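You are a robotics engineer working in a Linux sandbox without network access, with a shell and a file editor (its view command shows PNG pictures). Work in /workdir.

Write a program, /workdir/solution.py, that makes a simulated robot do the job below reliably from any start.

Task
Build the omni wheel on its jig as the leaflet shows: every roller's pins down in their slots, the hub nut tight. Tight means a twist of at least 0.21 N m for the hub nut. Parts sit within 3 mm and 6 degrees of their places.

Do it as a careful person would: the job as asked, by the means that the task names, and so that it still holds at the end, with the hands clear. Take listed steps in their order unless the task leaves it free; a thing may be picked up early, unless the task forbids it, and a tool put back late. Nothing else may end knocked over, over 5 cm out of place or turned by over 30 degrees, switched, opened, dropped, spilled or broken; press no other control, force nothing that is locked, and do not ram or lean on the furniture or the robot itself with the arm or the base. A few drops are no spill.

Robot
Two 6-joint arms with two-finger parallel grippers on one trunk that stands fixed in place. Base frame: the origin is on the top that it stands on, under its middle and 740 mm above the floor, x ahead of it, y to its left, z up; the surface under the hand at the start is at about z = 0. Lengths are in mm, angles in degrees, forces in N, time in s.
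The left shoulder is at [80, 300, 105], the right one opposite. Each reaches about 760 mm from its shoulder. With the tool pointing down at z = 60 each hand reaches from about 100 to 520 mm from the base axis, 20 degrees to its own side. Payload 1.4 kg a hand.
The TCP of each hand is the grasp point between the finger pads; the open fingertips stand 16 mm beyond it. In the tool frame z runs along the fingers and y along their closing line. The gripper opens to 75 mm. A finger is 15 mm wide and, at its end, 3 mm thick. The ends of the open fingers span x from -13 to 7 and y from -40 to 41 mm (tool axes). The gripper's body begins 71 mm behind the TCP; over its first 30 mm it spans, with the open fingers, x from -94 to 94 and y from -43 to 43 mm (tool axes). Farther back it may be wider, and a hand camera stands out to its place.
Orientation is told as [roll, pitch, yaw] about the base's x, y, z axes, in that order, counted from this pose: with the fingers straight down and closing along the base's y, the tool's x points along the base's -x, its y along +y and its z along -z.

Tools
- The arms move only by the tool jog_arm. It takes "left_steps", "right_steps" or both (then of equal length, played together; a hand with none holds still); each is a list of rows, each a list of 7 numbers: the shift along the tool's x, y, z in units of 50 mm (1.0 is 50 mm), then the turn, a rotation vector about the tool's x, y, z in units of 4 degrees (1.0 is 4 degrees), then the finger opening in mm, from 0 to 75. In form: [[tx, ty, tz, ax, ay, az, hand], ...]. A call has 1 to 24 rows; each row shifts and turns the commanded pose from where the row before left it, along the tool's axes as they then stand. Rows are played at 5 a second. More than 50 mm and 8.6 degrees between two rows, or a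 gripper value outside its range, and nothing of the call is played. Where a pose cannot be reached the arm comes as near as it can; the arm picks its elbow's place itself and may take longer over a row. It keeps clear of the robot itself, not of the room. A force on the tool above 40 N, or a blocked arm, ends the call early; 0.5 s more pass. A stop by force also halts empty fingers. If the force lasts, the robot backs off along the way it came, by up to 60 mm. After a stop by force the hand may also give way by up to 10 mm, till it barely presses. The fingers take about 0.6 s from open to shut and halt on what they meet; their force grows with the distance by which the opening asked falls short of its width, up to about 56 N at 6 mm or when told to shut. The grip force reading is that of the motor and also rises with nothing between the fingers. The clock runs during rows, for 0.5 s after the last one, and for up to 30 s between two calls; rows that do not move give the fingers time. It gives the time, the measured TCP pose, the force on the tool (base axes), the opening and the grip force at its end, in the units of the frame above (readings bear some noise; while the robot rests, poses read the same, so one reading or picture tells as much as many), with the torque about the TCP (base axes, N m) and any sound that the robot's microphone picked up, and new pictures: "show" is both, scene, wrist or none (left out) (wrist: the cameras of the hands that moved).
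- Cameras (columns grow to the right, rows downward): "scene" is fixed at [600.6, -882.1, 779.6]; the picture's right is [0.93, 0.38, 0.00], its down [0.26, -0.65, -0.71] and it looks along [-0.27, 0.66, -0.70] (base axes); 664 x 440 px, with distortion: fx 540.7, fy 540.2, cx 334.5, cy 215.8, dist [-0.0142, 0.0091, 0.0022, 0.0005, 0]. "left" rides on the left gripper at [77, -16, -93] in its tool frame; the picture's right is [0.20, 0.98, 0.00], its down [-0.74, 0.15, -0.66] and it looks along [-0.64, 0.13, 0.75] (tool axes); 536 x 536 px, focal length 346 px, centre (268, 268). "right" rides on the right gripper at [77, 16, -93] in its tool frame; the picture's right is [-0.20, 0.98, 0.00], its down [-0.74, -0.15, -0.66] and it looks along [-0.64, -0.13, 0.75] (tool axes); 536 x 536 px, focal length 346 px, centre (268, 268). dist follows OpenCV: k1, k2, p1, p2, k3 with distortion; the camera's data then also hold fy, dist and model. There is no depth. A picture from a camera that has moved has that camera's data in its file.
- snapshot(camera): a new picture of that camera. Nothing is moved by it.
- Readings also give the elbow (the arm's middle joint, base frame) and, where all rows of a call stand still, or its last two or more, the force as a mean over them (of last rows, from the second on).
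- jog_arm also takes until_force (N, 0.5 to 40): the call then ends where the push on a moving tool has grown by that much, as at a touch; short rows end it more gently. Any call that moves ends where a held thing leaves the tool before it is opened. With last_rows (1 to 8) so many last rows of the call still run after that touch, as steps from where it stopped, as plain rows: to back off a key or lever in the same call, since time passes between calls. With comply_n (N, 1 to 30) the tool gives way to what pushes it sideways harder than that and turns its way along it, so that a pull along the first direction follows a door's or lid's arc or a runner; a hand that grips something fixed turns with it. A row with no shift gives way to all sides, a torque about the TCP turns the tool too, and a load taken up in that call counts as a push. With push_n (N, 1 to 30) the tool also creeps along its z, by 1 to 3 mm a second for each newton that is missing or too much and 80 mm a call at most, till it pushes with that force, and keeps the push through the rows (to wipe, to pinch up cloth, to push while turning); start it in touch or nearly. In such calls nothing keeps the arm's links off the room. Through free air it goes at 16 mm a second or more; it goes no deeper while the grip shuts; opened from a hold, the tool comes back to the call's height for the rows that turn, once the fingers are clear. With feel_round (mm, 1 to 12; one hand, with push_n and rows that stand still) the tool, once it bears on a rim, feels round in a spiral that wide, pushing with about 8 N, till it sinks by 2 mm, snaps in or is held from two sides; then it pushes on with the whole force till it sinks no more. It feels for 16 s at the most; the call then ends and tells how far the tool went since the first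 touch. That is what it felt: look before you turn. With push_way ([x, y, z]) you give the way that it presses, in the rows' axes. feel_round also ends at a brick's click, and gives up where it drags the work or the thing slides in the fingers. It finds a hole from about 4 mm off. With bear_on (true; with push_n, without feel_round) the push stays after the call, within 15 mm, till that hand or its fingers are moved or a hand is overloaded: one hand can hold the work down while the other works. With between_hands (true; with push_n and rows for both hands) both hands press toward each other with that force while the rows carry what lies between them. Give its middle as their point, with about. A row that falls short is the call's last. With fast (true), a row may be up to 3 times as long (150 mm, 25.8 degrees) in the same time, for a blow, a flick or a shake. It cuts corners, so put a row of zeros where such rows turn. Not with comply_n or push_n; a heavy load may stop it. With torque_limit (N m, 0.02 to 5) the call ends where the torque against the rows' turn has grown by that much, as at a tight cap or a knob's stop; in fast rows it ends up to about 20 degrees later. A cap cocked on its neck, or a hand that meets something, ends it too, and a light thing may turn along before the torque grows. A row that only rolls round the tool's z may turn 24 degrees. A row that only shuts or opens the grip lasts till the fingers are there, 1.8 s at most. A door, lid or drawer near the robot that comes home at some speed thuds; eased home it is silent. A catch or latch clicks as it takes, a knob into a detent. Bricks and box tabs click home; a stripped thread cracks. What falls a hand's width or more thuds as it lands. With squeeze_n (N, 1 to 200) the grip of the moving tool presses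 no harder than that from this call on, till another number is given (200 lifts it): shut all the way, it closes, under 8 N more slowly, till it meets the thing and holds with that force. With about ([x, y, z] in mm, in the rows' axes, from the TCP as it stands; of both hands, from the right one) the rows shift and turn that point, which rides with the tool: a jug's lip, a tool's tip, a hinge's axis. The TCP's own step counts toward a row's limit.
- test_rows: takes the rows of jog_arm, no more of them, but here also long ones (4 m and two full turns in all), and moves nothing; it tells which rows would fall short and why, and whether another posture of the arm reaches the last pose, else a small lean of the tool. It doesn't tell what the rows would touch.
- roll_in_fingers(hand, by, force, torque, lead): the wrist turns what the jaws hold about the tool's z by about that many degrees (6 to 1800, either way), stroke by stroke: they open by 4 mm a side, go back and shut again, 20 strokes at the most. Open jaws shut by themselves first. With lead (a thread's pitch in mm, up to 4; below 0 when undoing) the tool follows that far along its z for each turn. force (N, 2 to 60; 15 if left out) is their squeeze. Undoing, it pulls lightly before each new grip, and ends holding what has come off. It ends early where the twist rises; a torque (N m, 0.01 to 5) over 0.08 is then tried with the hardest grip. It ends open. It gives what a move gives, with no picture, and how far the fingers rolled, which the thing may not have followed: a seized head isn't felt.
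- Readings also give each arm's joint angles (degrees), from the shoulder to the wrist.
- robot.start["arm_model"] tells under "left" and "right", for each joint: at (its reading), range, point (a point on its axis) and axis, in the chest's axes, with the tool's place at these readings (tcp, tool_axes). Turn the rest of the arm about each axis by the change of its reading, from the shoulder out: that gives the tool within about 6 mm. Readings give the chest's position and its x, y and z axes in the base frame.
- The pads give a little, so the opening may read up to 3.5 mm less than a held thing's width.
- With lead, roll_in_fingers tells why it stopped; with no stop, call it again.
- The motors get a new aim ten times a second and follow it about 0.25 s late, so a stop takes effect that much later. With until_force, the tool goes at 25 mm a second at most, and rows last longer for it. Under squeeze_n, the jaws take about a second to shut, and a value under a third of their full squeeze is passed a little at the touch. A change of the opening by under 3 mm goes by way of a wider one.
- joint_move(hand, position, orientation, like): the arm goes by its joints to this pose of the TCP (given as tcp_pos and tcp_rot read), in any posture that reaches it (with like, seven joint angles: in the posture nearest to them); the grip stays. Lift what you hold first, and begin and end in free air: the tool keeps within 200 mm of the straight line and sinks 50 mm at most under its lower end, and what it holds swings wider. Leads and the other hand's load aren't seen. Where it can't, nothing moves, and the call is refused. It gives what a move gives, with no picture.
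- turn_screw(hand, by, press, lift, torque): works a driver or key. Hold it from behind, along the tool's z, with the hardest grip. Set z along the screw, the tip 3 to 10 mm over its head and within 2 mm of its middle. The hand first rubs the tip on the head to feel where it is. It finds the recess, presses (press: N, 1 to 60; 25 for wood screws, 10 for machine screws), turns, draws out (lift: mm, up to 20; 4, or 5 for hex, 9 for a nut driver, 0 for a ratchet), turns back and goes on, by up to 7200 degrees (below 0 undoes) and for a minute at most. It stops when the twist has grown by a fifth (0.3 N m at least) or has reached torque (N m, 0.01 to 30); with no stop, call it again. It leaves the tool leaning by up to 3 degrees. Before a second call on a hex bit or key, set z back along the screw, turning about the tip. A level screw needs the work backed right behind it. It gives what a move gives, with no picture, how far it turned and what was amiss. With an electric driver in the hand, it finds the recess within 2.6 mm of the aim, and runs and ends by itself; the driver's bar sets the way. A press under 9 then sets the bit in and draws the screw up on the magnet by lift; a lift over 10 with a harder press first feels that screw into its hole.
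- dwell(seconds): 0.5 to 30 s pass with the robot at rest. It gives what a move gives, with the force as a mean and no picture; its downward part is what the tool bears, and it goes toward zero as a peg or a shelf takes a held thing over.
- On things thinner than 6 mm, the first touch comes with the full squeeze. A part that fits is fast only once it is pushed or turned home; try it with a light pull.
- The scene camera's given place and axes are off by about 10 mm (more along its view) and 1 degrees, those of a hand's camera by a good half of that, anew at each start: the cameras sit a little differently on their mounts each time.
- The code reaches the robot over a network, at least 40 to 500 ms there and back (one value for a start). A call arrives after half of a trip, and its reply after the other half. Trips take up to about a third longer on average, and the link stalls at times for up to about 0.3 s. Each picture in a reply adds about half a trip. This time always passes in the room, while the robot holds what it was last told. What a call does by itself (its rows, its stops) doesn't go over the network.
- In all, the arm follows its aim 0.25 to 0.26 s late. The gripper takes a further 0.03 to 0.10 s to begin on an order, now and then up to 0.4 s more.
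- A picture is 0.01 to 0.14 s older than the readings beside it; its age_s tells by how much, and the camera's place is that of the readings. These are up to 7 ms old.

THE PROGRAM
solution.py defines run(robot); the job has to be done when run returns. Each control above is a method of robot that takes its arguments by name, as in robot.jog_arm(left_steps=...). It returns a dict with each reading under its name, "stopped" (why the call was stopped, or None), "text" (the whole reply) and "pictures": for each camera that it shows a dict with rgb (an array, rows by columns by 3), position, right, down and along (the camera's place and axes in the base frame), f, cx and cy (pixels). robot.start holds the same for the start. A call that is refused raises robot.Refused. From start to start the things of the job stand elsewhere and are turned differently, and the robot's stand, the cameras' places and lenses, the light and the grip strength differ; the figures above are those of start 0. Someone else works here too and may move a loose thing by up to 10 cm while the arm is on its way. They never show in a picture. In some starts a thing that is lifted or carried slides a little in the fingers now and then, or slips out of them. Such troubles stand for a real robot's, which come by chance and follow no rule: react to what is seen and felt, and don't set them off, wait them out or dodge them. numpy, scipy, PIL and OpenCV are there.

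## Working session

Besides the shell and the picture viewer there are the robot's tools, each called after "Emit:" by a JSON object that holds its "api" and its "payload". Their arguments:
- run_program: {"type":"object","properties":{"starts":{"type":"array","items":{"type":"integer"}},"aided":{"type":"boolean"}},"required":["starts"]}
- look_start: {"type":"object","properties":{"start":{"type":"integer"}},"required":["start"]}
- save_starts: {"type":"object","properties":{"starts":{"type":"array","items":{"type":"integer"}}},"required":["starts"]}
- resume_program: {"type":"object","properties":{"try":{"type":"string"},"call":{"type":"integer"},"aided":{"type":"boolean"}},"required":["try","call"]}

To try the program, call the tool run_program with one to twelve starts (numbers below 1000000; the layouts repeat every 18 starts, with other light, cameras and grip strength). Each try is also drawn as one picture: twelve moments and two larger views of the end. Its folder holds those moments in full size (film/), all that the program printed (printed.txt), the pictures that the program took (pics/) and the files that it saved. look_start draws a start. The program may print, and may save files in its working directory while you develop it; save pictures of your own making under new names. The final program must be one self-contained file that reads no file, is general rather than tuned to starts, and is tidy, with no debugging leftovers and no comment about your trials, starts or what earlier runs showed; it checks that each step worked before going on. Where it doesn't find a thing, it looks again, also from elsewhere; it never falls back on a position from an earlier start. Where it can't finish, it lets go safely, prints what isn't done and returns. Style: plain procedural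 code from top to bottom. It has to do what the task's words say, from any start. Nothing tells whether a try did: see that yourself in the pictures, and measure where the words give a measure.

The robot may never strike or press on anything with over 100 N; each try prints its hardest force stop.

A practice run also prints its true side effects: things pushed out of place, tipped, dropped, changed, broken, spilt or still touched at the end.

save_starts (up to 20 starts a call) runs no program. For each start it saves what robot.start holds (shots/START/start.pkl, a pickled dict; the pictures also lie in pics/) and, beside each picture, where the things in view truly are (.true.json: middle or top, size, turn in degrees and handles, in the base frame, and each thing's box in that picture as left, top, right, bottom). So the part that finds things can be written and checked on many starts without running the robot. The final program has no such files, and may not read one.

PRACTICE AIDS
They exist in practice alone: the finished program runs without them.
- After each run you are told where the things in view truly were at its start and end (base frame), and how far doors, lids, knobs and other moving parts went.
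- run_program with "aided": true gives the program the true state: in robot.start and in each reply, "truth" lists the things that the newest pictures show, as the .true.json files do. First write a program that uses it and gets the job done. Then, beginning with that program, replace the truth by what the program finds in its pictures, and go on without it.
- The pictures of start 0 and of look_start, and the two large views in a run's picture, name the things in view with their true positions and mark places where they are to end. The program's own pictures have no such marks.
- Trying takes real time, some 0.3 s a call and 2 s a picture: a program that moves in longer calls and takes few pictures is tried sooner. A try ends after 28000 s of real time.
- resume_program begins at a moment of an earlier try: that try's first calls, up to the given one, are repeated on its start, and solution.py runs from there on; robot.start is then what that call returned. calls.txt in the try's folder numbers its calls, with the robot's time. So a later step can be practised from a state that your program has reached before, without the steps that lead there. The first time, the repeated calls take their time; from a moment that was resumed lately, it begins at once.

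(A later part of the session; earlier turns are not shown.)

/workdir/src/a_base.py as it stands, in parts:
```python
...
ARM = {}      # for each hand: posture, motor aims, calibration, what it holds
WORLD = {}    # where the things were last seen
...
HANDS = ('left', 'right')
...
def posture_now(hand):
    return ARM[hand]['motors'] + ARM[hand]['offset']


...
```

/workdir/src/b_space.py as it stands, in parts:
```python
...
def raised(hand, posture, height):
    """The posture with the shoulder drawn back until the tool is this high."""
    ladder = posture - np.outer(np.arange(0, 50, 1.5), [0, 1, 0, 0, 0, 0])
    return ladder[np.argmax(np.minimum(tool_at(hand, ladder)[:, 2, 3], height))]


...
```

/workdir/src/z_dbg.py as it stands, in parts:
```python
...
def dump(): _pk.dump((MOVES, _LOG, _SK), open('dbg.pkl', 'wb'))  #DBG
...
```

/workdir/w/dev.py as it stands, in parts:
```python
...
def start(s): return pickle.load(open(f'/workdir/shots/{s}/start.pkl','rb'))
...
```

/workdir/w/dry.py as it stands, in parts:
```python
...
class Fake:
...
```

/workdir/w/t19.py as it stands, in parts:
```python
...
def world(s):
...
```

```bash
cd /workdir; cat src/e_look.py src/z_dbg.py
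```

```text
# ---------------------------------------------------------------- looking

def look(robot, hand):
    return hand_view(robot.snapshot(camera=hand)['pictures'][hand], hand)


def look_at(robot, hand, point, distance=210, roll=None):
    """Brings a hand's camera over a point and gives its view, or None."""
    park(robot, OTHER[hand])
    eye = ARM[hand]['eye']
    ray = eye[:3, :3] @ unit(np.array([0, -0.42, 1]))
    spin, tilt, far = grid(np.arange(-108, 109, 18), np.arange(-24, 65, 8), distance * np.array([1, 1.25, 1.6]))
    turns = turn(2, azimuth(hand, point)) @ turn(1, -tilt) @ DOWN @ turn(2, spin)
    postures = posture_for(hand, shift(*point) @ turns @ shift(*-(eye[:3, 3] + ray * far[:, None]).T))
    cost = np.degrees(np.arccos(-(turns[:, :3, :3] @ ray)[:, 2])) + 40 * (far / distance - 1)
    cost += 0.1 * np.abs(postures - posture_now(hand)).max(1) if roll is None else 0.6 * np.abs(spin - roll)
    order = [k for k in np.argsort(cost) if slack(hand, postures[k]) > 4][:150]
    if order:
        body, fingers = gaps(hand, postures[order], 75, obstacles(hand))
        free = (np.minimum(body, fingers).min(1) > 22) & (fingers[:, 0] > (45 if WORLD['wheel'] is not None else 59))
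        for k in np.array(order)[free][:6]:
            if not behind((tool_at(hand, postures[k]) @ eye)[:3, 3], np.array([point], float), room_solids())[0]:
                if travel(robot, hand, postures[k]):
                    return look(robot, hand)
    return None


def nearer_hands(point):
    return sorted(HANDS, key=lambda hand: abs(np.linalg.norm(np.subtract(point[:2], BASE[hand])) - 300))


def fit_shape(view, kind, guess, screens=()):
    """Pose of the hub, a plate or the nut near a guess, or None."""
    outline, best = shape_outline(view, kind, screens), (0.6, None)
    sigma = [10, 10, 10, 3, 3, 0.1 if kind == 'nut' else 6]
    for reach, yaws, spans in ((12, (0,), (4, 2, 2)), (36, (-4, 0, 4), (6, 4, 2, 2)), (60, (-8, -3, 3, 8), (8, 6, 4, 2, 2))):
        start = slide(view, outline, guess, reach, (0,) if kind == 'nut' else yaws)
        pose, share = fit(view, view['tones'], outline, guess, sigma, spans, start)
        count = len(drawn(view, pose, outline)[0])
        if share > best[0] and count > (40 if kind == 'nut' else 120):
            best = share, pose
        if best[0] > 0.8:
            break
    sketch(view, pose if best[1] is None else best[1], outline, f'{kind} {share:.2f} {count} r{reach} ' + ('NONE' if best[1] is None else f'{best[0]:.2f}'))  #DBG
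    return best[1]


def fit_roller(view, guess, sigma, spans, bare=False):
    """Pose of a roller near a guess, and how well it fits. It is first drawn in by its colour, over these spans."""
    outline = roller_outline(view, bare)
    rough, _ = fit(view, view['warmth'], outline, guess, sigma, spans)
    pose, share = fit(view, view['tones'], outline, guess, sigma, (3, 2, 2), rough)
    orange = sample(view['orange'], project(view, carry(pose, np.outer(np.arange(-8, 9, 2), [1, 0, 0])))).mean()
    return pose, share * min(len(drawn(view, pose, outline)[0]) / 40, 1) * min(2 * orange, 1)


def see_wheel(view, screens=()):
    """Measures the wheel in a view. Gives its pose, or None."""
    place = PLACES[WORLD['stage']]
    pose = fit_shape(view, WORLD['stage'], WORLD['wheel'] @ place, screens)
    if pose is None:
        return None
    WORLD['last seen'], WORLD['seen by'] = pose @ inverse(place), view['hand']
    WORLD['wheel'] = level(WORLD['last seen'] @ shift(0, 0, JIG_TOP), 0)
    return WORLD['last seen']


def on_wheel(pose):
    return WORLD['wheel'] is not None and apart(pose, WORLD['wheel']) < RIM + 8


def fit_lying_roller(view, places):
    """Pose of a roller that lies, turned any way, at one of these places; or None."""
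    fits = [fit_roller(view, place @ turn(2, yaw), [8, 8, 6, 0.1, 3 + 12 * on_wheel(place), 30], (12, 8, 5, 3))
            for place in places for yaw in range(0, 180, 36)]
    pose, share = max(fits, key=lambda f: f[1])
    sketch(view, pose, roller_outline(view), f'r{share:.2f}')  #DBG
    return pose if share > 0.7 else None


def scan(view, kinds):
    """Renews the list of loose things of these kinds from a view; the fixed camera's are only hints."""
    eye, sure = view['pose'][:3, 3], view['hand'] is not None
    centre, reach = (ray_to(view, (268, 130), 0), 220) if sure else ((380, 0), 620)
    for kind in kinds:
        found = []
        if kind in ('middle', 'cover'):
            places = [pose for _, pose in find_plates(view, kind, centre, reach) if not on_wheel(pose)][:2]
            places = [fit_shape(view, kind, pose) if sure else pose for pose in places]
            found = [pose for pose in places if pose is not None][:1]
        for place in find_blobs(view, kind) if kind in ('roller', 'nut') else []:
            part_of_wheel = WORLD['seated'] and behind(eye, place[None, :3, 3], [post(WORLD['wheel'], RIM + 4, 38, 90)])[0]
            if part_of_wheel or (sure and np.linalg.norm(place[:3, 3] - eye) > 420):
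                continue
            if sure and kind == 'nut':
                place = fit_shape(view, kind, level(place, 0))
            elif sure:
                place = fit_lying_roller(view, [place])
            if place is not None and -14 < place[2, 3] < 32:
                found.append(place if sure else level(place, IN_HOLDER * (kind == 'roller')))
        merge(view, kind, found)


def merge(view, kind, found):
    """Puts what a view showed of one kind in place of what was known of it there."""
    sure, kept = view['hand'] is not None, []
    for thing in WORLD['loose']:
        if thing['kind'] == kind and not (thing['sure'] and on_wheel(thing['pose'])):
            near = [pose for pose in found if apart(pose, thing['pose']) < (22 if kind == 'roller' else 35)]
            if near and thing['sure'] and not sure:
                found = [pose for pose in found if pose is not near[0]]
            else:
                points = at_height(ring(20, 6) + thing['pose'][:2, 3], 14)
                close = not sure or np.linalg.norm(points[0] - view['pose'][:3, 3]) < 330
                if near or (found and sure and kind != 'roller') or (close and in_sight(view, points).all()):
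                    continue
        kept.append(thing)
    WORLD['loose'] = kept + [{'kind': kind, 'pose': pose, 'sure': sure, 'failed': 0} for pose in found]
    if sure and kind == 'roller':
        for pose in found:
            if any(40 < apart(pose, other) < 52 and abs((inverse(pose) @ other)[0, 3]) < 5 for other in found):
                WORLD['cradles'] = [c for c in WORLD['cradles'] if apart(c, pose) > 30] + [level(pose, 0)]


def survey(robot, kinds, elsewhere=False):
    """Parks the arms and looks over the bench with the fixed camera."""
    for hand in HANDS:
        park(robot, hand, elsewhere=elsewhere)
    view = scene_view(robot.snapshot(camera='scene')['pictures']['scene'])
    scan(view, kinds)
    return view


def sweep_spots(view):
    """Points that cover the bench, first those that the fixed camera cannot see and those near the middle."""
    x, y = grid(np.arange(-540, 541, 180), np.arange(-520, 0, 160))
    spots = carry(WORLD['leaflet'], np.c_[x, y + 0, np.full(len(x), 15)])
    spots = np.vstack([spots, carry(WORLD['leaflet'], np.array([[x, 50, 15] for x in (-500, -320, 320, 500)], float))])
    hidden = np.array([1 - in_sight(view, at_height(ring(55, 12) + spot[:2], 30)).mean() for spot in spots])
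    cost = np.linalg.norm(spots - carry(WORLD['leaflet'], np.array([[0, -200, 15.0]])), axis=1) - 250 * hidden
    reach = np.min([np.linalg.norm(spots[:, :2] - BASE[hand], axis=1) for hand in HANDS], 0)
    return [spots[k] for k in np.argsort(cost) if 120 < reach[k] < 780]


def find_wheel(robot):
    """Finds the hub on its jig, first with the fixed camera, else with the hands' cameras."""
    scene = survey(robot, ())
    WORLD['leaflet'] = find_leaflet(scene)[1]
    hints = [pose for _, pose in find_plates(scene, 'hub', (380, 0), 620)]
    for spot in [pose[:3, 3] + [0, 0, 40] for pose in hints] + sweep_spots(scene):
        for hand in nearer_hands(spot):
            view = look_at(robot, hand, spot, 300)
            if view is not None:
                for _, place in find_plates(view, 'hub', spot, 220)[:2]:
                    pose = fit_shape(view, 'hub', place)
                    if pose is not None and abs(pose[2, 3]) < 25:
                        WORLD['wheel'] = level(pose, 0)
                        calibrate(robot, hand)
                        if hints and apart(hints[0], WORLD['wheel']) < 70:
                            rays = [[pose[:3, 3] + [0, 0, 45] - WORLD['camera']] for pose in (WORLD['wheel'], hints[0])]
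                            fix = Rotation.align_vectors(*rays)[0].as_rotvec(degrees=True)
                            WORLD['scene_fix'] = shift(*WORLD['camera']) @ from_step(np.r_[0, 0, 0, fix]) @ shift(*-WORLD['camera'])
                            scene['pose'] = WORLD['scene_fix'] @ scene['pose']
                            WORLD['leaflet'] = find_leaflet(scene)[1]
                        scan(scene, ('roller', 'middle', 'cover', 'nut'))
                        return
                break
    raise RuntimeError('the hub was not found')


def calibrate(robot, hand):
    """Learns how far the joints are from their readings, by looking at the wheel from several sides."""
    arm, sights = ARM[hand], []
    if arm['calibrated']:
        return
    first = np.copysign(90, posture_now(hand)[5])
    for roll, distance in ((first, 170), (first / 3, 210), (-first / 3, 160), (-first, 190)):
        view = look_at(robot, hand, WORLD['wheel'][:3, 3] + [0, 0, HUB_FACE], distance, roll)
        wheel = view and see_wheel(view)
        if wheel is not None:
            sights.append((arm['motors'], arm['eye'] @ inverse(view['pose']) @ wheel @ shift(0, 0, HUB_FACE)))

    def misses(x):
        face = WORLD['wheel'] @ shift(x[6], x[7], HUB_FACE) @ turn(2, x[8])
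        errors = [to_step(inverse(face) @ tool_at(hand, motors + x[:6]) @ seen) / [1, 1, 1, 0.4, 0.4, 0.4] for motors, seen in sights]
        return np.concatenate(errors + [x[:6] / [0.1, 1.5, 1.5, 2, 2, 2], x[6:] / 30])

    x = least_squares(misses, np.zeros(9)).x
    log('calib', hand, x, np.array(misses(x)[:-9]).reshape(-1, 6))  #DBG
    arm['offset'], arm['calibrated'] = x[:6], True
    WORLD['wheel'] = WORLD['wheel'] @ shift(x[6], x[7], 0) @ turn(2, x[8])


def prepare(robot, hand):
    """Makes sure that this hand is calibrated and that the wheel's place is as its own camera sees it."""
    calibrate(robot, hand)
    if WORLD['seen by'] != hand:
        view = look_at(robot, hand, WORLD['wheel'][:3, 3] + [0, 0, HUB_FACE], 190)
        if view is not None:
            see_wheel(view)
    park(robot, OTHER[hand])


def views_of_wheel(robot):
    """Views of the wheel from above, one after the other, from several sides."""
    point = WORLD['wheel'][:3, 3] + [0, 0, HUB_FACE + 10]
    hand = WORLD['seen by'] or nearer_hands(point)[0]
    for distance, roll in ((190, None), (230, 0), (290, 60), (290, -60)):
        view = look_at(robot, hand, point, distance, roll)
        if view is not None:
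            yield view


def follow_wheel(view):
    """Measures the wheel in a view, also if it has been shifted. Tells whether it could."""
    stage, before = WORLD['stage'], WORLD['wheel']
    if see_wheel(view) is not None:
        return True
    for pose in find_on_top(view, stage, before[:3, 3], PLACES[stage][2, 3], 130):
        turns = pose @ inverse(PLACES[stage]) @ turn(2, np.arange(0, 360, 72))
        WORLD['wheel'] = min(turns, key=lambda wheel: abs(heading(inverse(before) @ wheel)))
        if see_wheel(view) is not None:
            return True
    WORLD['wheel'] = before
    return False


def roller_is_seated(view, slot):
    """Whether the view shows a roller with both its pins down in these slots."""
    place = WORLD['last seen'] @ slot
    pose, share = fit_roller(view, place, [0.6, 0.6, 5, 0.1, 6, 1.5], (8, 5, 3))
    miss = to_step(inverse(place) @ pose)
    sketch(view, pose, roller_outline(view), f's{share:.2f}')  #DBG
    log('SEATED', miss, share)  #DBG
    return share > 0.6 and miss[2] + 0.35 * abs(miss[4]) < 3 and abs(miss[1]) < 2


def find_strays(view, kind):
    """Poses of the rollers or the nut that lie on the wheel or under it without being in a place."""
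    view['unexplained'] = np.ones_like(view['orange'])
    barrel = np.vstack([at_height(ring(BARREL + 1.5, 12), x) for x in (-BARREL_HALF - 1.5, BARREL_HALF + 1.5)])[:, ::-1]
    for layer, k in WORLD['seated'] if kind == 'roller' else []:
        pixels = project(view, carry(WORLD['last seen'] @ seat(layer, k), barrel))
        cv2.fillConvexPoly(view['unexplained'], cv2.convexHull(np.int32(pixels)), 0)
    face, found = {'hub': HUB_FACE, 'middle': HUB_FACE + MIDDLE_FACE, 'cover': HUB_FACE + MIDDLE_FACE + 8}[WORLD['stage']], []
    for patch in patches(view, kind, face):
        pixel = project(view, patch[None, :3, 3])[0]
        places = [place for place in (shift(*ray_to(view, pixel, z)) for z in (face + 11, face - 3, 19, face + 27)) if on_wheel(place)]
        if places and kind == 'roller':
            found.append(fit_lying_roller(view, places))
        elif places:
            found.append(next((pose for pose in (fit_shape(view, kind, place @ shift(0, 0, -10)) for place in places) if pose is not None), None))
    return [pose for pose in found if pose is not None and on_wheel(pose)]


def list_strays(kind, poses):
    """Puts these in place of the loose things of a kind that were known to be on the wheel."""
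    WORLD['loose'] = [t for t in WORLD['loose'] if t['kind'] != kind or not (t['sure'] and on_wheel(t['pose']))]
    WORLD['loose'] += [{'kind': kind, 'pose': pose, 'sure': True, 'failed': 0} for pose in poses]
    log('STRAYS', kind, [to_step(inverse(WORLD['wheel']) @ pose) for pose in poses])  #DBG


def check_rollers(robot):
    """Looks which slots of the open layer hold a roller, and whether one lies about on the wheel."""
    layer, seated, seen = int(WORLD['stage'] == 'middle'), set(), 0
    expected = {place for place in WORLD['seated'] if place[0] == layer}
    for view in views_of_wheel(robot):
        if follow_wheel(view):
            seated |= {(layer, k) for k in range(5) if roller_is_seated(view, seat(layer, k))}
            WORLD['seated'] = [place for place in WORLD['seated'] if place[0] != layer] + sorted(seated)
            list_strays('roller', find_strays(view, 'roller'))
            seen += 1
            if expected <= seated or seen == 2:
                return
    if not seen:
        raise RuntimeError('the wheel cannot be seen')


def part_on_wheel(view, kind):
    """Pose of a plate or the nut that lies on the wheel, or None."""
    place = WORLD['last seen'] @ PLACES[kind]
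    if kind == 'nut':
        see_wheel(view)
        pose = fit_shape(view, kind, WORLD['last seen'] @ PLACES[kind] @ shift(0, 0, THREAD_START))
        return pose if pose is not None else next(iter(find_strays(view, kind)), None)
    for guess in [place] + find_on_top(view, kind, place[:3, 3], place[2, 3] + 7, 50):
        pose = fit_shape(view, kind, guess)
        if pose is not None and pose[2, 3] > place[2, 3] - 6:
            return pose
    return None


def is_in_place(kind, pose):
    """Whether a plate is down on its place, or the nut on the shaft."""
    if pose is None:
        return False
    miss = inverse(WORLD['last seen'] @ PLACES[kind]) @ pose
    log('IN PLACE', kind, to_step(miss))  #DBG
    if kind == 'nut':
        return apart(miss, np.eye(4)) < 4 and miss[2, 3] < THREAD_START + 5 and lean(miss) < 8
    return apart(miss, np.eye(4)) < 8 and miss[2, 3] < 2.2 and lean(miss) < 2 and abs((heading(miss) + 36) % 72 - 36) < 6


def check_part(robot, hand, kind):
    """Whether a plate or the nut is in its place. If it lies on the wheel otherwise, it is listed as loose."""
    pose = part_on_wheel(look(robot, hand), kind)
    for _, view in zip(range(0 if is_in_place(kind, pose) else 2), views_of_wheel(robot)):
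        again = part_on_wheel(view, kind)
        pose = pose if again is None else again
        if again is not None:
            break
    list_strays(kind, [] if pose is None or is_in_place(kind, pose) else [pose])
    return is_in_place(kind, pose)


def find_loose(robot, kind):
    """The loose things of a kind, each seen from close by. Searches if none is known."""
    def known():
        return [thing for thing in WORLD['loose'] if thing['kind'] == kind]

    def inspect(spot):
        for hand in nearer_hands(spot):
            view = look_at(robot, hand, spot, 230)
            if view is not None:
                return scan(view, (kind,))

    spots = None
    for attempt in range(40):
        while any(not thing['sure'] for thing in known()):
            hints = [thing for thing in known() if not thing['sure']]
            group = [thing['pose'][:3, 3] for thing in hints if apart(thing['pose'], hints[0]['pose']) < 200]
            inspect(np.mean(group, 0) if len(group) > 2 and not hints[0]['failed'] else group[0])
            hints[0]['failed'] += 1
            WORLD['loose'] = [thing for thing in WORLD['loose'] if thing['sure'] or thing['failed'] < 2]
        if known():
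            return known()
        if attempt in (0, 2):
            spots = sweep_spots(survey(robot, (kind,), elsewhere=attempt == 2))
        elif attempt == 1 and kind in ('roller', 'nut'):
            for view in views_of_wheel(robot):
                if follow_wheel(view):
                    list_strays(kind, find_strays(view, kind))
                if known():
                    break
        elif spots:
            inspect(spots.pop(0))
    raise RuntimeError(f'no loose {kind} was found')


import pickle as _pk, time as _tm, os as _os, copy as _cp  #DBG
MOVES = []; _LOG = []; _SK = {}; _ST = {'calls': 0, 'n': 0}  #DBG
np.set_printoptions(suppress=True, linewidth=200, precision=int(_os.environ.get("PR",1)), floatmode='fixed')  #DBG
def log(*a):  #DBG
    line = f"{WORLD.get('time', 0):6.1f} c{_ST['calls']} p{_ST['n']} " + ' '.join(f'{x:.2f}' if isinstance(x, (float, np.floating)) else str(x) for x in a)  #DBG
    with open('log.txt', 'a') as f: f.write(line + '\n')  #DBG
def sketch(view, pose, outline, tag):  #DBG
    if 'n' not in view: view['n'] = _ST['n']  #DBG
    _SK.setdefault(view['n'], []).append((tag, drawn(view, pose, outline)[1].astype('f2'), pose))  #DBG
class _Watch:  #DBG
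    def __init__(s, r): s.r = r; s.start = r.start; s.Refused = r.Refused  #DBG
    def __getattr__(s, name):  #DBG
        def call(**kw):  #DBG
            _ST['calls'] += 1; out = getattr(s.r, name)(**kw)  #DBG
            if name == 'snapshot':  #DBG
                _ST['truth'] = out.get('truth')  #DBG
                _ST['n'] += 1; pic = out['pictures'][kw['camera']]  #DBG
                cv2.imwrite(f"v{_ST['n']:03d}.png", pic['rgb'][..., ::-1])  #DBG
                _LOG.append((_ST['n'], kw['camera'], {k: v for k, v in pic.items() if k != 'rgb'}, _cp.deepcopy(ARM), _cp.deepcopy({k: v for k, v in WORLD.items() if k != 'edges'})))  #DBG
            return out  #DBG
        return call  #DBG
def true(name): return [(t['centre'], t['yaw']) for t in (_ST.get('truth') or []) if t['name'] == name] if isinstance(_ST.get('truth'), list) else str(_ST.get('truth'))[:300]  #DBG
def watch(robot): return _Watch(robot)  #DBG
def checkpoint(robot, tag):  #DBG
    _ST['tag'] = tag; log('CHECKPOINT', tag, f'cpu {_tm.process_time():.0f}'); _pk.dump((ARM, dict(WORLD, edges={}), _ST), open(f"cp{_ST['calls']}.pkl", 'wb')); dump()  #DBG
def resumed(robot):  #DBG
    if not RESUME: return False  #DBG
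    a, w, s = _pk.loads(RESUME); ARM.update(a); WORLD.update(w); _ST.update(s); WORLD['edges'] = {}; WORLD.setdefault('seen by', None); return True  #DBG
def dump(): _pk.dump((MOVES, _LOG, _SK), open('dbg.pkl', 'wb'))  #DBG
def _skip(f, done):  #DBG
    return lambda *a: None if done(*a) else f(*a)  #DBG
_run = run  #DBG
def run(robot):  #DBG
    global set_up, find_wheel, add_layer, add_part  #DBG
    robot = watch(robot)  #DBG
    if resumed(robot):  #DBG
        set_up = find_wheel = lambda r: None  #DBG
        add_layer = _skip(add_layer, lambda r, l, k: WORLD['stage'] in (k, 'cover'))  #DBG
        if _ST.get('tag') == 'tighten': add_part = lambda r, k: True  #DBG
    try:  #DBG
        _run(robot); checkpoint(robot, 'end')  #DBG
    finally: dump()  #DBG
```

```bash
cd /workdir; cat w/dry.py w/t19.py w/t26.py w/build.py w/ed.py
```

```text
# logic dry run: perfect kinematics, stubbed vision
from t19 import *
import traceback
g.update({k:v for k,v in load().items() if k=='xx'})
exec(compile(open('/workdir/src/d_move.py').read(),'d','exec'),g)
class Fake:
    Refused=KeyError
    def __init__(s): s.P={h:tool_at(h,ARM[h]['motors']) for h in HANDS};s.o={h:75. for h in HANDS};s.t=0;s.n=0;s.pics=0;s.turned=0
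    def reply(s):
        r={'time':s.t,'stopped':None,'text':''}
        for h in HANDS:
            q=posture_for(h,s.P[h]);a=q*([-1,1,1,1,-1,-1] if h=='left' else 1)+[0,0,0,0,90,0]
            r.update({h+'_tcp_pos':s.P[h][:3,3],h+'_tcp_rot':Rotation.from_matrix((s.P[h]@inverse(DOWN))[:3,:3]).as_euler('xyz',degrees=True),h+'_joint angles':np.insert(a,2,0),h+'_opening':s.o[h],h+'_wrist_force':np.zeros(3),h+'_torque':np.array([0,0,.4*(s.turned>=14)])})
        return r
    def jog_arm(s,**k):
        s.n+=1;s.turned+='torque_limit' in k
        for h in HANDS:
            for row in k.get(h+'_steps',[]):
                assert np.linalg.norm(row[:3])<=1 and np.linalg.norm(row[3:6])<=2.15 and 0<=row[6]<=75,row
                s.P[h]=s.P[h]@from_step(np.array(row[:6])*[50,50,50,4,4,4]);s.t+=.2;s.o[h]=row[6] if row[6]>0 else 29
        s.t+=.8;return s.reply()
def look(robot,h): robot.pics+=1;return {'hand':h,'tool':tool_now(h)}
def see_wheel(v,screens=()): WORLD['last seen']=WORLD['wheel'];WORLD['seen by']=v['hand'];return WORLD['wheel']
def scan(v,kinds):
    for t in WORLD['loose']: t['sure']=True
def survey(robot,k,elsewhere=False):
    for h in HANDS: g['park'](robot,h)
    return scene_view(dict(ST['pictures']['scene']))
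def calibrate(robot,h): ARM[h]['calibrated']=True
g.update(look=look,see_wheel=see_wheel,scan=scan,survey=survey,calibrate=calibrate,see_loose=lambda v,t:True,see_held=lambda v,b=True:True,roller_is_seated=lambda v,s:((int(WORLD['stage']=='middle'),) and True),
  find_strays=lambda v,k:[],part_on_wheel=lambda v,k:WORLD['wheel']@PLACES[k],nut_height=lambda r,h,x:(look(r,h),see_wheel({'hand':h}),max(7-.5*r.turned,0))[2],set_up=lambda r:None,find_wheel=lambda r:None)
L=[];g['log']=lambda *a:L.append(a);g['checkpoint']=lambda *a:None
for s in eval(sys.argv[1]):
    world(s);ST=start(s);L.clear();t=time.time()
    for h in HANDS: ARM[h]['motors']=raised(h,posture_now(h),175);ARM[h]['aim']=ARM[h]['motors'].copy()
    r=Fake();g['_run'](r)
    print(s,f'sim {r.t:.0f}s calls {r.n} pics {r.pics} cpu {time.time()-t:.0f}',' '.join(f"{a[1][0]}{a[2]:.0f}" if a[0]=='PLAN' else f'R{a[1]:.0f}' if a[0]=='RELAY' else 'NOWAY' if a[0]=='travel' else a[0] for a in L if a[0] in('PLAN','RELAY','PUT ASIDE','pulled') or (a[0]=='travel' and a[3]=='no way')))
    for a in L:
        if a[0]=='TROUBLE': print(a[1][-600:])
from dev import *
import os;os.chdir('/tmp')
globals().update(g:=load())
def world(s):
    st=start(s);T=truth(s);WORLD['seen by']=None;WORLD.update(leaflet=None,wheel=None,stage='hub',seated=[],loose=[],cradles=[],edges={},camera=st['pictures']['scene']['position'],gain=colour_gain(st['pictures']['scene']),scene_fix=np.eye(4))
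    for h in HANDS:
        p=st['pictures'][h];ARM[h]=dict(offset=np.zeros(6),held=None,eye=inverse(read_pose(st,h))@camera_pose(p),parked=False,grip=75.,calibrated=True);take_aim(st,h)
    note(st);WORLD['leaflet']=find_leaflet(scene_view(st['pictures']['scene']))[1]
    for t in T:
        P=shift(*t['centre'][:2],0)@turn(2,t['yaw']);k={'middle spoke plate':'middle','cover plate':'cover','hub nut':'nut','roller':'roller'}.get(t['name'])
        if t['name']=='leaflet': WORLD['leaflet']=P@shift(0,-96.5,0)
        if t['name']=='wheel hub': WORLD['wheel']=P
        if k=='roller': P=P@turn(2,90);WORLD['cradles'].append(P);P=P@shift(0,0,16)
        if k in('middle','cover'): P=P@turn(2,-36)
        if k and not any(apart(x['pose'],P)<10 for x in WORLD['loose']): WORLD['loose'].append(dict(kind=k,pose=P,sure=True,failed=0))
def fakeglide(robot,h,c,*a,**k): ARM[h]['motors']=c[-1];return True
g['glide']=fakeglide
if __name__=='__main__':
  for s in eval(sys.argv[1]):
    world(s);t=time.time()
    for h in HANDS: ARM[h]['motors']=raised(h,posture_now(h),175)
    for h in HANDS: park(None,h)
    o=f"{s:2d} "
    for kind,stage in (('middle','hub'),('cover','middle'),('nut','cover')):
        WORLD['stage']=stage;th=[x for x in WORLD['loose'] if x['kind']==kind][0]
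        easiest=min(take_costs(h,th)[1].min() for h in HANDS);d=min(np.linalg.norm(th['pose'][:2,3]-BASE[h]) for h in HANDS)
        o+=f" | {kind} d{d:.0f} take {easiest:.0f} direct {transfer_costs([th],[WORLD['wheel']@PLACES[kind]],th).min():.0f}"
        if d>600:
            p=plan_pull(th)
            if p is None: o+=' NOPULL'
            else:
                rel=inverse(shift(*th['pose'][:2,3],0)@turn(2,azimuth(p[0],th['pose'][:3,3])))@p[1]
                o+=f" pull {p[0]} tip {(rel@[0,0,16,1])[:3]} slant {180-lean(rel):.0f} q {posture_for(p[0],p[1]).round()} by {p[2][:2,3]} room {[x.min(1) for x in gaps(p[0],posture_for(p[0],p[1])[None],0,standing_solids(th))]} then {take_costs(p[0],dict(th,pose=p[2]@th['pose']),th)[1].min():.0f}"
        WORLD['loose']=[x for x in WORLD['loose'] if x is not th]
    h,hold,first,span=plan_strokes(None)
    print(o,'| strokes',h,round(180-lean(hold)),span,f'{time.time()-t:.1f}s')
from t19 import *
for s in range(18):
    world(s);o=f'{s:2d}'
    for th in sorted([x for x in WORLD['loose'] if x['kind']=='roller'],key=lambda t:t['pose'][0,3]):
        c=[take_costs(h,th)[1].min() for h in HANDS];h=HANDS[np.argmin(c)] if np.isfinite(min(c)) else nearer_hands(th['pose'][:3,3])[0]
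        if min(c)>5: o+=f"  {th['pose'][:2,3].round()} {h[0]} d{np.linalg.norm(th['pose'][:2,3]-BASE[h]):.0f} ax{(heading(th['pose'])-azimuth(h,th['pose'][:3,3])+90)%180-90:.0f} c{min(c):.0f}"
    print(o,len([x for x in WORLD['loose'] if x['kind']=='roller']))
import glob,sys,re,pickle
final=len(sys.argv)>1 and sys.argv[1]=='final'
src=''.join(open(f).read() for f in sorted(glob.glob('/workdir/src/*.py')))
if final:
    src=''.join(l for l in src.splitlines(True) if not l.rstrip().endswith('#DBG')).rstrip()+'\n'
else:
    res=None
    if len(sys.argv)>1:
        a,w,s=pickle.load(open(sys.argv[1],'rb'));w['edges']={};res=pickle.dumps((a,w,s))
    src+=f'RESUME = {res!r}\n'
open('/workdir/solution.py','w').write(src);compile(src,'solution.py','exec');print(len(src.splitlines()),'lines')
def sub(f,*pairs):
    p='/workdir/src/'+f;s=open(p).read()
    for a,b in zip(pairs[::2],pairs[1::2]):
        assert s.count(a)==1,(f,s.count(a),a)
        s=s.replace(a,b)
    open(p,'w').write(s)
def func(f,name,text):
    import re
    p='/workdir/src/'+f;s=open(p).read();a=s.index('def '+name+'(');m=re.search(r'\n\n\n(?=\S)',s[a:]);b=a+m.end() if m else len(s)
    open(p,'w').write(s[:a]+(text.strip('\n')+('\n\n\n' if m else '\n') if text else '')+s[b:])
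```

```bash
cd /workdir; cat src/c_see.py
```

```text
# ---------------------------------------------------------------- pictures

def colour_gain(picture):
    """Gains that give the bench top its usual blue in this camera's pictures."""
    rgb = picture['rgb'].astype(np.float32)
    blue = (rgb[..., 2] - rgb[..., 0]) / (rgb.sum(2) + 30)
    return np.float32([78, 100, 125]) / np.median(rgb[blue > 0.6 * np.percentile(blue, 92)], 0)


def camera_pose(picture):
    pose = shift(*picture['position'])
    pose[:3, :3] = Rotation.from_matrix(np.c_[picture['right'], picture['down'], picture['along']]).as_matrix()
    return pose


def make_view(picture, gain, pose, hand=None):
    """A picture with its camera and with maps of the colours that matter, each from 0 to 1."""
    rgb = cv2.GaussianBlur(picture['rgb'].astype(np.float32) * gain, (0, 0), 0.6)
    red, green, blue = cv2.split(rgb)
    total = red + green + blue + 15
    bench = np.clip(((blue - red) / total - 0.04) / 0.06, 0, 1)
    orange = np.clip(((red - green) / total - 0.12) / 0.1, 0, 1) * (red - green > 1.25 * (green - blue))
    brass = np.clip(((green - blue) / total - 0.08) / 0.08, 0, 1) * (red - green < 1.25 * (green - blue)) * (red > green)
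    shade = total / np.median(total[bench > 0.9]) if (bench > 0.9).mean() > 0.05 else total / 330
    return {'pose': pose, 'hand': hand, 'size': np.array(red.shape[::-1]),
            'focal': np.array([picture['f'], picture.get('fy', picture['f'])]),
            'middle': np.array([picture['cx'], picture['cy']]) - 0.5, 'dist': picture.get('dist', np.zeros(5)),
            'tones': 255 * (rgb / 255) ** 0.7, 'warmth': red - blue, 'bench': bench, 'orange': orange, 'brass': brass,
            'dark': np.clip((0.75 - shade) / 0.2, 0, 1) * (1 - brass),
            'light': np.clip((shade - 0.8) / 0.3, 0, 1) * (1 - bench) * (1 - orange),
            'hidden': np.zeros(red.shape, np.uint8)}


def project(view, points):
    """Pixels of points in the base frame; far outside for those that the camera does not face."""
    local = (points - view['pose'][:3, 3]) @ view['pose'][:3, :3]
    x, y = np.moveaxis(local[..., :2] / np.maximum(local[..., 2:], 1), -1, 0)
    k1, k2, p1, p2, k3 = view['dist']
    r2 = np.minimum(x * x + y * y, 1.5)
    radial = 1 + r2 * (k1 + r2 * (k2 + r2 * k3))
    bent = np.stack([x * radial + 2 * p1 * x * y + p2 * (r2 + 2 * x * x),
                     y * radial + 2 * p2 * x * y + p1 * (r2 + 2 * y * y)], -1)
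    return np.where(local[..., 2:] > 5, np.clip(bent * view['focal'] + view['middle'], -3000, 3000), -3000)


def ray_to(view, pixel, z):
    """The point at this height that a pixel shows."""
    (fx, fy), (cx, cy) = view['focal'], view['middle']
    flat = cv2.undistortPoints(np.array([[pixel]], float), np.array([[fx, 0, cx], [0, fy, cy], [0, 0, 1]]),
                               np.array(view['dist'], float))[0, 0]
    ray, eye = view['pose'][:3, :3] @ [*flat, 1], view['pose'][:3, 3]
    return eye + ray * (z - eye[2]) / min(ray[2], -1e-3)


def sample(image, pixels, outside=0.0):
    pixels = np.atleast_3d(pixels) if pixels.ndim == 3 else pixels[None]
    return cv2.remap(image, np.float32(pixels), None, cv2.INTER_LINEAR, borderValue=outside)


def in_sight(view, points, border=4):
    """Which points lie in the picture and not behind the robot."""
    pixels = project(view, points)
    inside = ((pixels > border) & (pixels < view['size'] - 1 - border)).all(-1)
    if len(points):
        in_front = carry(inverse(view['tool']), points)[:, 0] > 8.5 if view['hand'] else False
        inside &= in_front | (sample(view['hidden'], pixels)[0] == 0)
    return inside


def behind(eye, points, solids):
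    """Which points are inside one of these solids, or hidden from the eye by one."""
    reach = np.linalg.norm(eye - points, axis=1, keepdims=True)
    rays = points[:, None] + unit(eye - points)[:, None] * np.minimum(np.arange(0, 500, 12.0), reach - 30)[..., None]
    return distances(rays, np.zeros(rays.shape[1]), solids)[:, 1:].min(1) < 4


def scene_view(picture):
    """The view of the fixed camera with the robot masked."""
    view = make_view(picture, WORLD['gain'], WORLD['scene_fix'] @ camera_pose(picture))
    balls = [(shift(13, 0, 98) @ turn(1, -18.9) @ [0, 0, z, 1], 22) for z in range(0, 500, 20)]
    balls += [((8, 0, 25), 50), ((10, 0, 70), 35), ((-115, 0, 630), 75)]
    for hand in HANDS:
        balls += list(zip(*arm_spheres(hand, posture_now(hand)))) + [((*BASE[hand], z), 50) for z in (30, 90, 150)]
        balls += [(point, 8) for point in carry(tool_now(hand), finger_points(ARM[hand]['opening']))]
    for centre, radius in balls:
        centre = np.array(centre[:3], float)
        size = max(radius + 4, 14) * view['focal'][0] / max((centre - view['pose'][:3, 3]) @ view['pose'][:3, 2], 100)
        cv2.circle(view['hidden'], tuple(np.int32(project(view, centre[None])[0]).tolist()), int(size + 1), 1, -1)
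    return view


# ---------------------------------------------------------------- fitting outlines

def edge_offsets(image, pixels, normals, span):
    """How far along each normal the nearest strong edge lies, and where there is one.

    In a picture of one channel only edges count at which it falls along the normal.
    """
    steps = np.arange(-span - 1, span + 1.01, 0.5)
    along = normals[:, ::-1] * [-1, 1]
    profile = sum(cv2.remap(image, np.float32((pixels + k * along)[:, None] + normals[:, None] * steps[:, None]),
                            None, cv2.INTER_CUBIC, borderMode=cv2.BORDER_REPLICATE) for k in (-1, 0, 1)) / 3
    change = profile[:, :-2] - profile[:, 2:]
    slope = np.linalg.norm(change, axis=2) if image.ndim == 3 else np.maximum(change, 0)
    peak = (slope[:, 1:-1] >= slope[:, 2:]) & (slope[:, 1:-1] > slope[:, :-2])
    best = np.argmax(peak * np.sqrt(slope[:, 1:-1]) * np.exp(-(steps[2:-2] / span) ** 2), 1)
    rows = np.arange(len(pixels))
    a, b, c = (slope[rows, best + k] for k in range(3))
    return steps[2:-2][best] + 0.25 * (a - c) / np.minimum(a - 2 * b + c, -1e-6), peak[rows, best] & (b > 5)


def drawn(view, pose, outline):
    """The outline's points that can be seen: in its own frame, as pixels, and their normals in the picture."""
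    points, tangents = outline(pose)
    seen = in_sight(view, carry(pose, points))
    points, tangents = points[seen], tangents[seen]
    pixels = project(view, carry(pose, points))
    along = project(view, carry(pose, points + 0.2 * tangents)) - pixels
    return points, pixels, unit(along[:, ::-1] * [1, -1])


def fit(view, image, outline, guess, sigma, spans, start=None):
    """Moves a pose till its outline lies on the picture's edges.

    sigma tells how far it may stray from the guess (mm, degrees). Returns the pose and the
    share of the outline that found its edge.
    """
    pose, share = guess if start is None else start, 0.0
    for span in spans:
        points, pixels, normals = drawn(view, pose, outline)
        if len(points) < 12:
            return pose, 0.0
        offsets, found = edge_offsets(image, pixels, normals, span)
        targets, scale = pixels + normals * offsets[:, None], max(0.35, span / 5)
        for _ in range(4):
            trials = np.array([pose] + [pose @ from_step(0.05 * e) for e in np.eye(6)])
            misses = ((project(view, carry(trials, points)) - targets) * normals).sum(-1)
            miss, jacobian = misses[0], (misses[1:] - misses[0]) / 0.05
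            weight = found / (scale ** 2 + miss ** 2) * min(1, 60 / len(points))
            pull = to_step(inverse(guess) @ pose) / np.square(sigma)
            pose = pose @ from_step(-np.linalg.solve((jacobian * weight) @ jacobian.T + np.diag(1 / np.square(sigma)),
                                                     (jacobian * weight) @ miss + pull))
        share = np.mean(found & (np.abs(miss) < 0.9))
    return pose, share


def slide(view, outline, pose, reach, yaws=(0,)):
    """Shifts a pose across the picture, by up to so many pixels, to where most edges run its way."""
    dx, dy = (cv2.Sobel(view['tones'], -1, *order) / 8 for order in ((1, 0), (0, 1)))
    maps = np.array([cv2.GaussianBlur(np.minimum(np.linalg.norm(dx * np.cos(a) + dy * np.sin(a), axis=2), 10), (0, 0), 1.5)
                     for a in np.arange(6, dtype=np.float32) * np.pi / 6])
    maps = np.pad(maps - maps.mean(0), ((0, 0), (reach, reach), (reach, reach)))
    eye, best = view['pose'][:3, 3], (-np.inf, pose)
    for yaw, farther in zip(*grid(yaws, (-0.03, 0, 0.03) if reach > 12 else (0,))):
        trial = shift(*farther * (pose[:3, 3] - eye)) @ pose @ turn(2, yaw)
        points, pixels, normals = drawn(view, trial, outline)
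        if len(points) < 12:
            continue
        kinds = np.round(np.arctan2(normals[:, 1], normals[:, 0]) / np.pi * 6).astype(int) % 6
        marks = list(zip(kinds, np.round(pixels).astype(int)))[::len(points) // 250 + 1]
        score = sum(maps[k, y:y + 2 * reach + 1, x:x + 2 * reach + 1] for k, (x, y) in marks) / len(marks)
        if score.max() > best[0]:
            move = np.array(np.unravel_index(score.argmax(), score.shape))[::-1] - reach
            depth = (carry(trial, points).mean(0) - eye) @ view['pose'][:3, 2]
            best = score.max(), shift(*view['pose'][:3, :2] @ (move * depth / view['focal'])) @ trial
    return best[1]


def shape_edges(kind):
    """Points and tangents along the fixed edges of a shape, and a bitmap of each of its prisms."""
    if kind not in WORLD['edges']:
        lines, bitmaps = [], []
        for corners, z0, z1, shown in SHAPES[kind]:
            after = np.roll(corners, -1, 0)
            sharp = np.maximum(np.hypot(*corners.T), np.hypot(*after.T)) > (20 if 'u' in shown or len(corners) > 48 else 0)
            for letters, z in (('b', z0), ('th', z1)):
                if set(letters) & set(shown):
                    lines += list(zip(at_height(corners[sharp], z), at_height(after[sharp], z)))
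            if 'u' in shown:
                bend = (unit(after - corners) * unit(corners - np.roll(corners, 1, 0))).sum(1) < 0.8
                lines += list(zip(at_height(corners[bend & sharp], z0), at_height(corners[bend & sharp], z1)))
            bitmap = cv2.fillPoly(np.zeros((640, 640), np.uint8), [np.int32(corners * 5 + 320.5)], 1)
            bitmaps.append((cv2.erode(bitmap, np.ones((3, 3), np.uint8)), z0, z1))
        points = [np.linspace(a, b, int(np.linalg.norm(b - a) / 1.8) + 3)[1:-1] for a, b in lines]
        tangents = [np.tile(unit(b - a), (len(p), 1)) for (a, b), p in zip(lines, points)]
        WORLD['edges'][kind] = np.vstack(points), np.vstack(tangents), bitmaps
    return WORLD['edges'][kind]


def unhidden(kind, points, eye):
    """Which points the eye sees past the shape; all in the shape's frame."""
    seen, rays = np.ones(len(points), bool), eye - points
    for bitmap, z0, z1 in shape_edges(kind)[2]:
        if z1 > z0:
            part = (np.linspace(z0 + 0.15, z1 - 0.15, int(min(z1 - z0, 12)) + 3)[:, None] - points[:, 2]) / rays[:, 2]
            cell = np.clip((points[:, :2] + part[..., None] * rays[:, :2]) * 5 + 320.5, 0, 639).astype(int)
            seen &= ~((part > 0.001) & (bitmap[cell[..., 1], cell[..., 0]] > 0)).any(0)
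    return seen


def shape_outline(view, kind, screens=()):
    """Gives for a pose the edges of a plate or the nut that neither it, rollers nor the screens hide."""
    covered = cv2.dilate(view['orange'], np.ones((7, 7), np.uint8))

    def outline(pose):
        eye = (inverse(pose) @ view['pose'])[:3, 3]
        points, tangents, _ = shape_edges(kind)
        for corners, z0, z1, shown in SHAPES[kind]:
            if 's' in shown:
                radius = corners[0, 0]
                angle, side, z = np.arctan2(eye[1], eye[0]), *grid((-1, 1), np.arange(z0 + 1.5, z1 - 1, 1.5))
                angle = angle + side * np.arccos(min(radius / np.hypot(*eye[:2]), 1))
                points = np.vstack([points, np.c_[radius * np.cos(angle), radius * np.sin(angle), z]])
                tangents = np.vstack([tangents, np.tile([0, 0, 1], (len(z), 1))])
        seen = unhidden(kind, points, eye)
        if kind != 'nut':
            seen &= sample(covered, project(view, carry(pose, points)))[0] < 0.5
        for other, place in screens:
            seen &= unhidden(other, carry(inverse(place) @ pose, points), (inverse(place) @ view['pose'])[:3, 3])
        return points[seen], tangents[seen]
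    return outline


def roller_outline(view, bare=False):
    """Gives for a pose the outline of a roller's barrel; of a bare one also the underside of its near end."""
    def outline(pose):
        eye = (inverse(pose) @ view['pose'])[:3, 3]
        x = np.linspace(1.5 - BARREL_HALF, BARREL_HALF - 1.5, 22)
        slope = -2 * (BARREL - BARREL_END) * x / BARREL_HALF ** 2
        radius, facing = BARREL + slope * x / 2, np.arctan2(eye[2], eye[1])
        width = np.arccos(np.clip((radius + slope * (eye[0] - x)) / np.hypot(*eye[1:]), -1, 1))
        curves = [np.c_[x, radius * np.cos(facing + s * width), radius * np.sin(facing + s * width)] for s in (-1, 1)]
        for end, side in [(-1, 0), (1, 0)] + [(np.sign(eye[0]), np.pi)] * bool(bare and abs(eye[0]) > 2 * BARREL_HALF):
            arc = facing + side + np.linspace(-1.1, 1.1, 14)
            curves.append(np.c_[np.full(14, end * BARREL_HALF), BARREL_END * np.cos(arc), BARREL_END * np.sin(arc)])
        points, tangents = np.vstack(curves), np.vstack([np.gradient(c, axis=0) for c in curves])
        outward = np.sign((np.cross(tangents, eye - points) * points).sum(1))
        return points, -unit(tangents) * outward[:, None]
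    return outline


# ---------------------------------------------------------------- the hand cameras

FINGER_EDGES = np.array([[[7.1, 2.7, 16], [7.2, 7.5, -11.7]], [[7.2, 7.5, -11.7], [7.4, 26.3, -57.3]],
                         [[-5.6, -0.3, 13.9], [-51.2, 2.3, -37.4]]])


def find_eye(view, tool, opening):
    """Where the hand's camera really sits in the tool's frame, from the fingers in its picture."""
    ends = np.vstack([(FINGER_EDGES + [0, opening / 2, 0]) * [1, side, 1] for side in (-1, 1)])
    eye = inverse(tool) @ view['pose']
    points = carry(inverse(eye), np.vstack([np.linspace(a, b, 26)[3:-3] for a, b in ends]))
    tangents = np.repeat(unit(ends[:, 1] - ends[:, 0]), 20, 0) @ eye[:3, :3]
    dx, dy = (cv2.Sobel(view['tones'], -1, *order) / 8 for order in ((1, 0), (0, 1)))
    strength = cv2.GaussianBlur(np.minimum(np.sqrt((dx ** 2 + dy ** 2).sum(2)), 14), (0, 0), 2)
    steps = np.arange(-15, 15.1, 1.25)
    trials = view['pose'] @ shift(*grid(steps, steps, steps))
    score = sample(strength, project(view, carry(trials, points))).mean(1)
    fits = [fit(view, view['tones'], lambda _: (points, tangents), view['pose'], [6, 6, 6, 0.4, 0.4, 0.4],
                (6, 4, 2, 2), trials[k]) for k in np.argsort(-score)[:16:4]]
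    pose, share = max(fits, key=lambda f: f[1])
    return eye @ inverse(pose) @ view['pose'], share


def hand_view(picture, hand):
    """The view of a hand's camera, placed by the arm's posture, with its gripper masked."""
    arm, tool = ARM[hand], tool_now(hand)
    view = make_view(picture, arm['gain'], tool @ arm['eye'], hand)
    view['tool'] = tool
    tip = [[7.3, -0.5, 17], [7.3, 3, 17], [-6, -0.5, 15], [-6, 3, 15]]
    knee = [[7.3, -0.5, -12], [7.3, 7.8, -12], [-29, -0.5, -12], [-29, 7.8, -12]]
    root = [[7.3, -0.5, -62], [7.3, 29, -62], [-72, 2, -62], [-72, 29, -62]]
    hulls = [(np.array(part) + [0, arm['opening'] / 2, 0]) * [1, side, 1] for part in (tip + knee, knee + root) for side in (-1, 1)]
    hulls.append(np.stack(grid((-96, 12), (-60, 60), (-63, -90)), 1))
    for hull in hulls:
        cv2.fillConvexPoly(view['hidden'], cv2.convexHull(np.int32(project(view, carry(tool, hull)))), 1)
    view['hidden'] = cv2.dilate(view['hidden'], np.ones((5, 5), np.uint8))
    return view


# ---------------------------------------------------------------- searching the bench

def match(view, centre, reach, step, marks, yaws):
    """Best places for a pattern of marks (map, height, points, weight) near a centre: (score, pose)."""
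    pad = int(max(np.hypot(*mark[2].T).max() for mark in marks) / step) + 2
    count = int(reach / step)
    x, y = np.meshgrid(*(c + np.arange(-count - pad, count + pad + 1) * step for c in centre[:2]))
    score = np.zeros((len(yaws), 2 * count + 1, 2 * count + 1), np.float32)
    for name, z, points, weight in marks:
        signed = (2 * view[name] - 1) * (view['hidden'] == 0)
        top = sample(np.float32(signed), project(view, np.dstack([x, y, np.full(x.shape, z)])))
        for k, yaw in enumerate(yaws):
            cells = np.round(points @ turn(2, yaw)[:2, :2].T / step).astype(int) + pad
            kernel = np.zeros((2 * pad + 1, 2 * pad + 1), np.float32)
            np.add.at(kernel, (cells[:, 1], cells[:, 0]), weight / len(points))
            score[k] += cv2.matchTemplate(top, kernel, cv2.TM_CCORR)
    best, found = score.max(0) / sum(abs(mark[3]) for mark in marks), []
    for _ in range(5):
        row, column = np.unravel_index(best.argmax(), best.shape)
        place = shift(x[row + pad, column + pad], y[row + pad, column + pad], 0)
        found.append((best.max(), place @ turn(2, yaws[score[:, row, column].argmax()])))
        cv2.circle(best, (int(column), int(row)), int(50 / step), -1, -1)
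    return found


def star_points():
    """Points on a plate's spokes, and points between them."""
    points = np.stack(grid(np.arange(-66, 67, 2), np.arange(-66, 67, 2)), 1)
    depth = np.array([cv2.pointPolygonTest(np.float32(star(False)), (x, y), True) for x, y in points])
    return points[depth > 1], points[(depth < -4) & (np.hypot(*points.T) < 62)]


def plate_marks(kind):
    spokes, between = star_points()
    if kind == 'hub':
        return [('dark', 52, spokes, 1), ('dark', 50, between, -0.7), ('bench', 8, ring(45, 40), -0.7),
                ('bench', 0, ring(88, 40), 0.3)]
    if kind == 'cover':
        return [('dark', 6, spokes, 1), ('bench', 4, between, 1)]
    return [('light', 20, spokes, 1), ('light', 8, spokes @ turn(2, 36)[:2, :2], 0.5), ('bench', 10, ring(76, 40), 1)]


def find_on_top(view, kind, centre, z, reach):
    """Likely poses of the hub or a plate that lies at this height, over other parts."""
    colour, top = ('light', z + 20) if kind == 'middle' else ('dark', z + (52 if kind == 'hub' else 6))
    spokes, between = star_points()
    found = match(view, centre, reach, 2.0, [(colour, top, spokes, 1), (colour, top, between, -0.6)], np.arange(0, 72, 4))
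    return [shift(0, 0, z) @ pose for score, pose in found[:2] if score > 0.25]


def on_bench(view, poses, z):
    """Which of these places are in reach and in plain sight, in front of the wall and the leaflet."""
    points = at_height(np.array([pose[:2, 3] for pose in poses]), z)
    near = np.min([np.linalg.norm(points[:, :2] - BASE[hand], axis=1) for hand in HANDS], 0) < 860
    return near & in_sight(view, points) & ~behind(view['pose'][:3, 3], points, room_solids())


def find_plates(view, kind, centre, reach):
    """Likely places of the hub or a plate, the best first."""
    step = 2.0 if view['hand'] else 3.0
    found = match(view, centre, reach, step, plate_marks(kind), np.arange(0, 72, 6))
    free = on_bench(view, [pose for _, pose in found], 50 if kind == 'hub' else 12)
    return [(score, pose) for (score, pose), ok in zip(found, free) if ok and score > (0.35 if view['hand'] else 0.55)]


def patches(view, kind, z):
    """Places at this height of the patches that have the colour and about the size of a roller or the nut."""
    colour, area, most = (view['orange'], 700, 6) if kind == 'roller' else (view['brass'], 800, 2)
    mask = np.uint8(colour * view.get('unexplained', 1) > 0.5)
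    mask = cv2.morphologyEx(mask, cv2.MORPH_CLOSE, np.ones((3, 3) if view['hand'] else (1, 1), np.uint8))
    _, _, stats, centres = cv2.connectedComponentsWithStats(mask, connectivity=4)
    found = []
    for pixels, centre in zip(stats[1:, cv2.CC_STAT_AREA], centres[1:]):
        point = ray_to(view, centre, z)
        depth = (point - view['pose'][:3, 3]) @ view['pose'][:3, 2]
        if pixels > 10 and 0.22 < pixels * (depth / view['focal'][0]) ** 2 / area < most:
            found.append(shift(*point))
    return found


def find_blobs(view, kind):
    """Places on the bench where a roller or the nut may lie."""
    z = IN_HOLDER if kind == 'roller' else 10
    found = [place for place in patches(view, kind, z)
             if sample(view['bench'], project(view, at_height(ring(55, 24) + place[:2, 3], 0)), 0.5).mean() > 0.15]
    return [place for place, ok in zip(found, on_bench(view, found, z)) if ok] if found else []


def find_leaflet(view):
    """Score and pose of the leaflet: the middle of its front edge, y pointing to the wall."""
    blur = (2 * int(view['focal'][0] / 110) + 1,) * 2
    view['print'] = np.clip(cv2.blur(view['orange'], blur) * 5, 0, 1)
    view['ink'] = np.clip(cv2.blur(1 - np.maximum(view['light'], view['bench']), blur) * 2, 0, 1)
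    view['paper'] = cv2.dilate(view['light'], np.ones((3, 3), np.uint8))
    row, gutters = np.linspace(-195, 195, 27), [-198, -100, 0, 198]
    marks = [('bench', -25, row, 2), ('paper', 8, row, 1), ('paper', 115, row, 1), ('paper', 250, row[13:], 0.5),
             ('paper', 60, gutters, 0.7), ('paper', 175, gutters, 0.7), ('ink', 165, [-148, -50], 0.7),
             ('ink', 58, [-148, 48, 146], 1), ('print', 58, [48, 125, 170], 1.5), ('print', 170, [-50, 146], 1),
             ('print', 170, [-148, 48], -0.5), ('paper', 150, [-232, 232], -0.7), ('paper', 295, row, -0.5)]
    marks = [(name, max(z, 0), np.c_[x, np.full(len(x), 0.51 * z if z > 0 else z)], weight) for name, z, x, weight in marks]
    _, rough = match(view, (350, 0), 650, 9.0, marks, np.arange(0, 360, 4))[0]
    return match(view, rough[:2, 3], 40, 3.0, marks, heading(rough) + np.arange(-8, 9))[0]
```

```bash
cd /workdir/w; python3 build.py >/dev/null; cat > t27.py <<'E'
import sys;sys.argv=[sys.argv[0],'[]']+sys.argv[1:]
from dry import *
import pickle
s=int(sys.argv[2]);world(s);import dry;dry.ST=start(s)
for h in HANDS: ARM[h]['motors']=raised(h,posture_now(h),175);ARM[h]['aim']=ARM[h]['motors'].copy()
class Stop(BaseException):pass
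def lg(*a):
    if a[0] in('PLAN','RELAY','travel','park','pulled'): print(*a)
    if a[0]=='travel' and a[3]=='no way':
        pickle.dump((ARM,dict(WORLD,edges={}),a),open(f'/tmp/noway{s}.pkl','wb'));raise Stop
g['log']=lg
try: g['_run'](Fake())
except Stop: pass
E
(timeout 500 python3 t27.py 5 | tail -12; ) & (timeout 500 python3 t27.py 15 | tail -8 > /tmp/o15); wait; cat /tmp/o15
```

```text
travel left [-54.0  25.0  72.0  67.0  -2.0 100.0] 2
PLAN middle inf [729.0   2.0   0.0] 0
travel left [-29.0  54.0  54.0  21.0 -14.0 -12.0] 2
pulled [-0.0 -0.0  0.0  0.0  0.0  0.0] 29 [0.0 0.0 0.0]
travel left [ -20.0   45.0   56.0   47.0    3.0 -103.0] 2
PLAN middle 11.491066986942126 [660.3  15.4   0.0] 0
travel left [-25.0  49.0  60.0  21.0   3.0   2.0] 2
travel left [-50.0  13.0  93.0  27.0 -20.0 -18.0] 2
PLAN roller 2.5137983380763615 [297.0  15.0  16.0] 1
park left [ 20.0 -18.0 110.0  78.0   0.0   0.0] True
park left [ 20.0 -18.0 110.0  78.0   0.0   0.0] True
travel right [28.0 20.0 78.0 74.0 -1.0 99.0] no way
park left [-130.0  -18.0  110.0   78.0    0.0   80.0] True
travel right [ 37.0  35.0  57.0  81.0  -1.0 100.0] 1
travel right [ 27.0  42.0  60.0  78.0   0.0 -74.0] 2
travel right [40.0 36.0 67.0 77.0 -0.0 94.0] 2
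PLAN roller 2.3208215908592695 [ 284.0 -101.0   16.0] 1
park right [-30.0 -18.0 110.0  78.0   0.0  80.0] True
park right [-30.0 -18.0 110.0  78.0   0.0  80.0] True
travel left [-47.0  23.0  75.0  75.0  -1.0  99.0] no way
```

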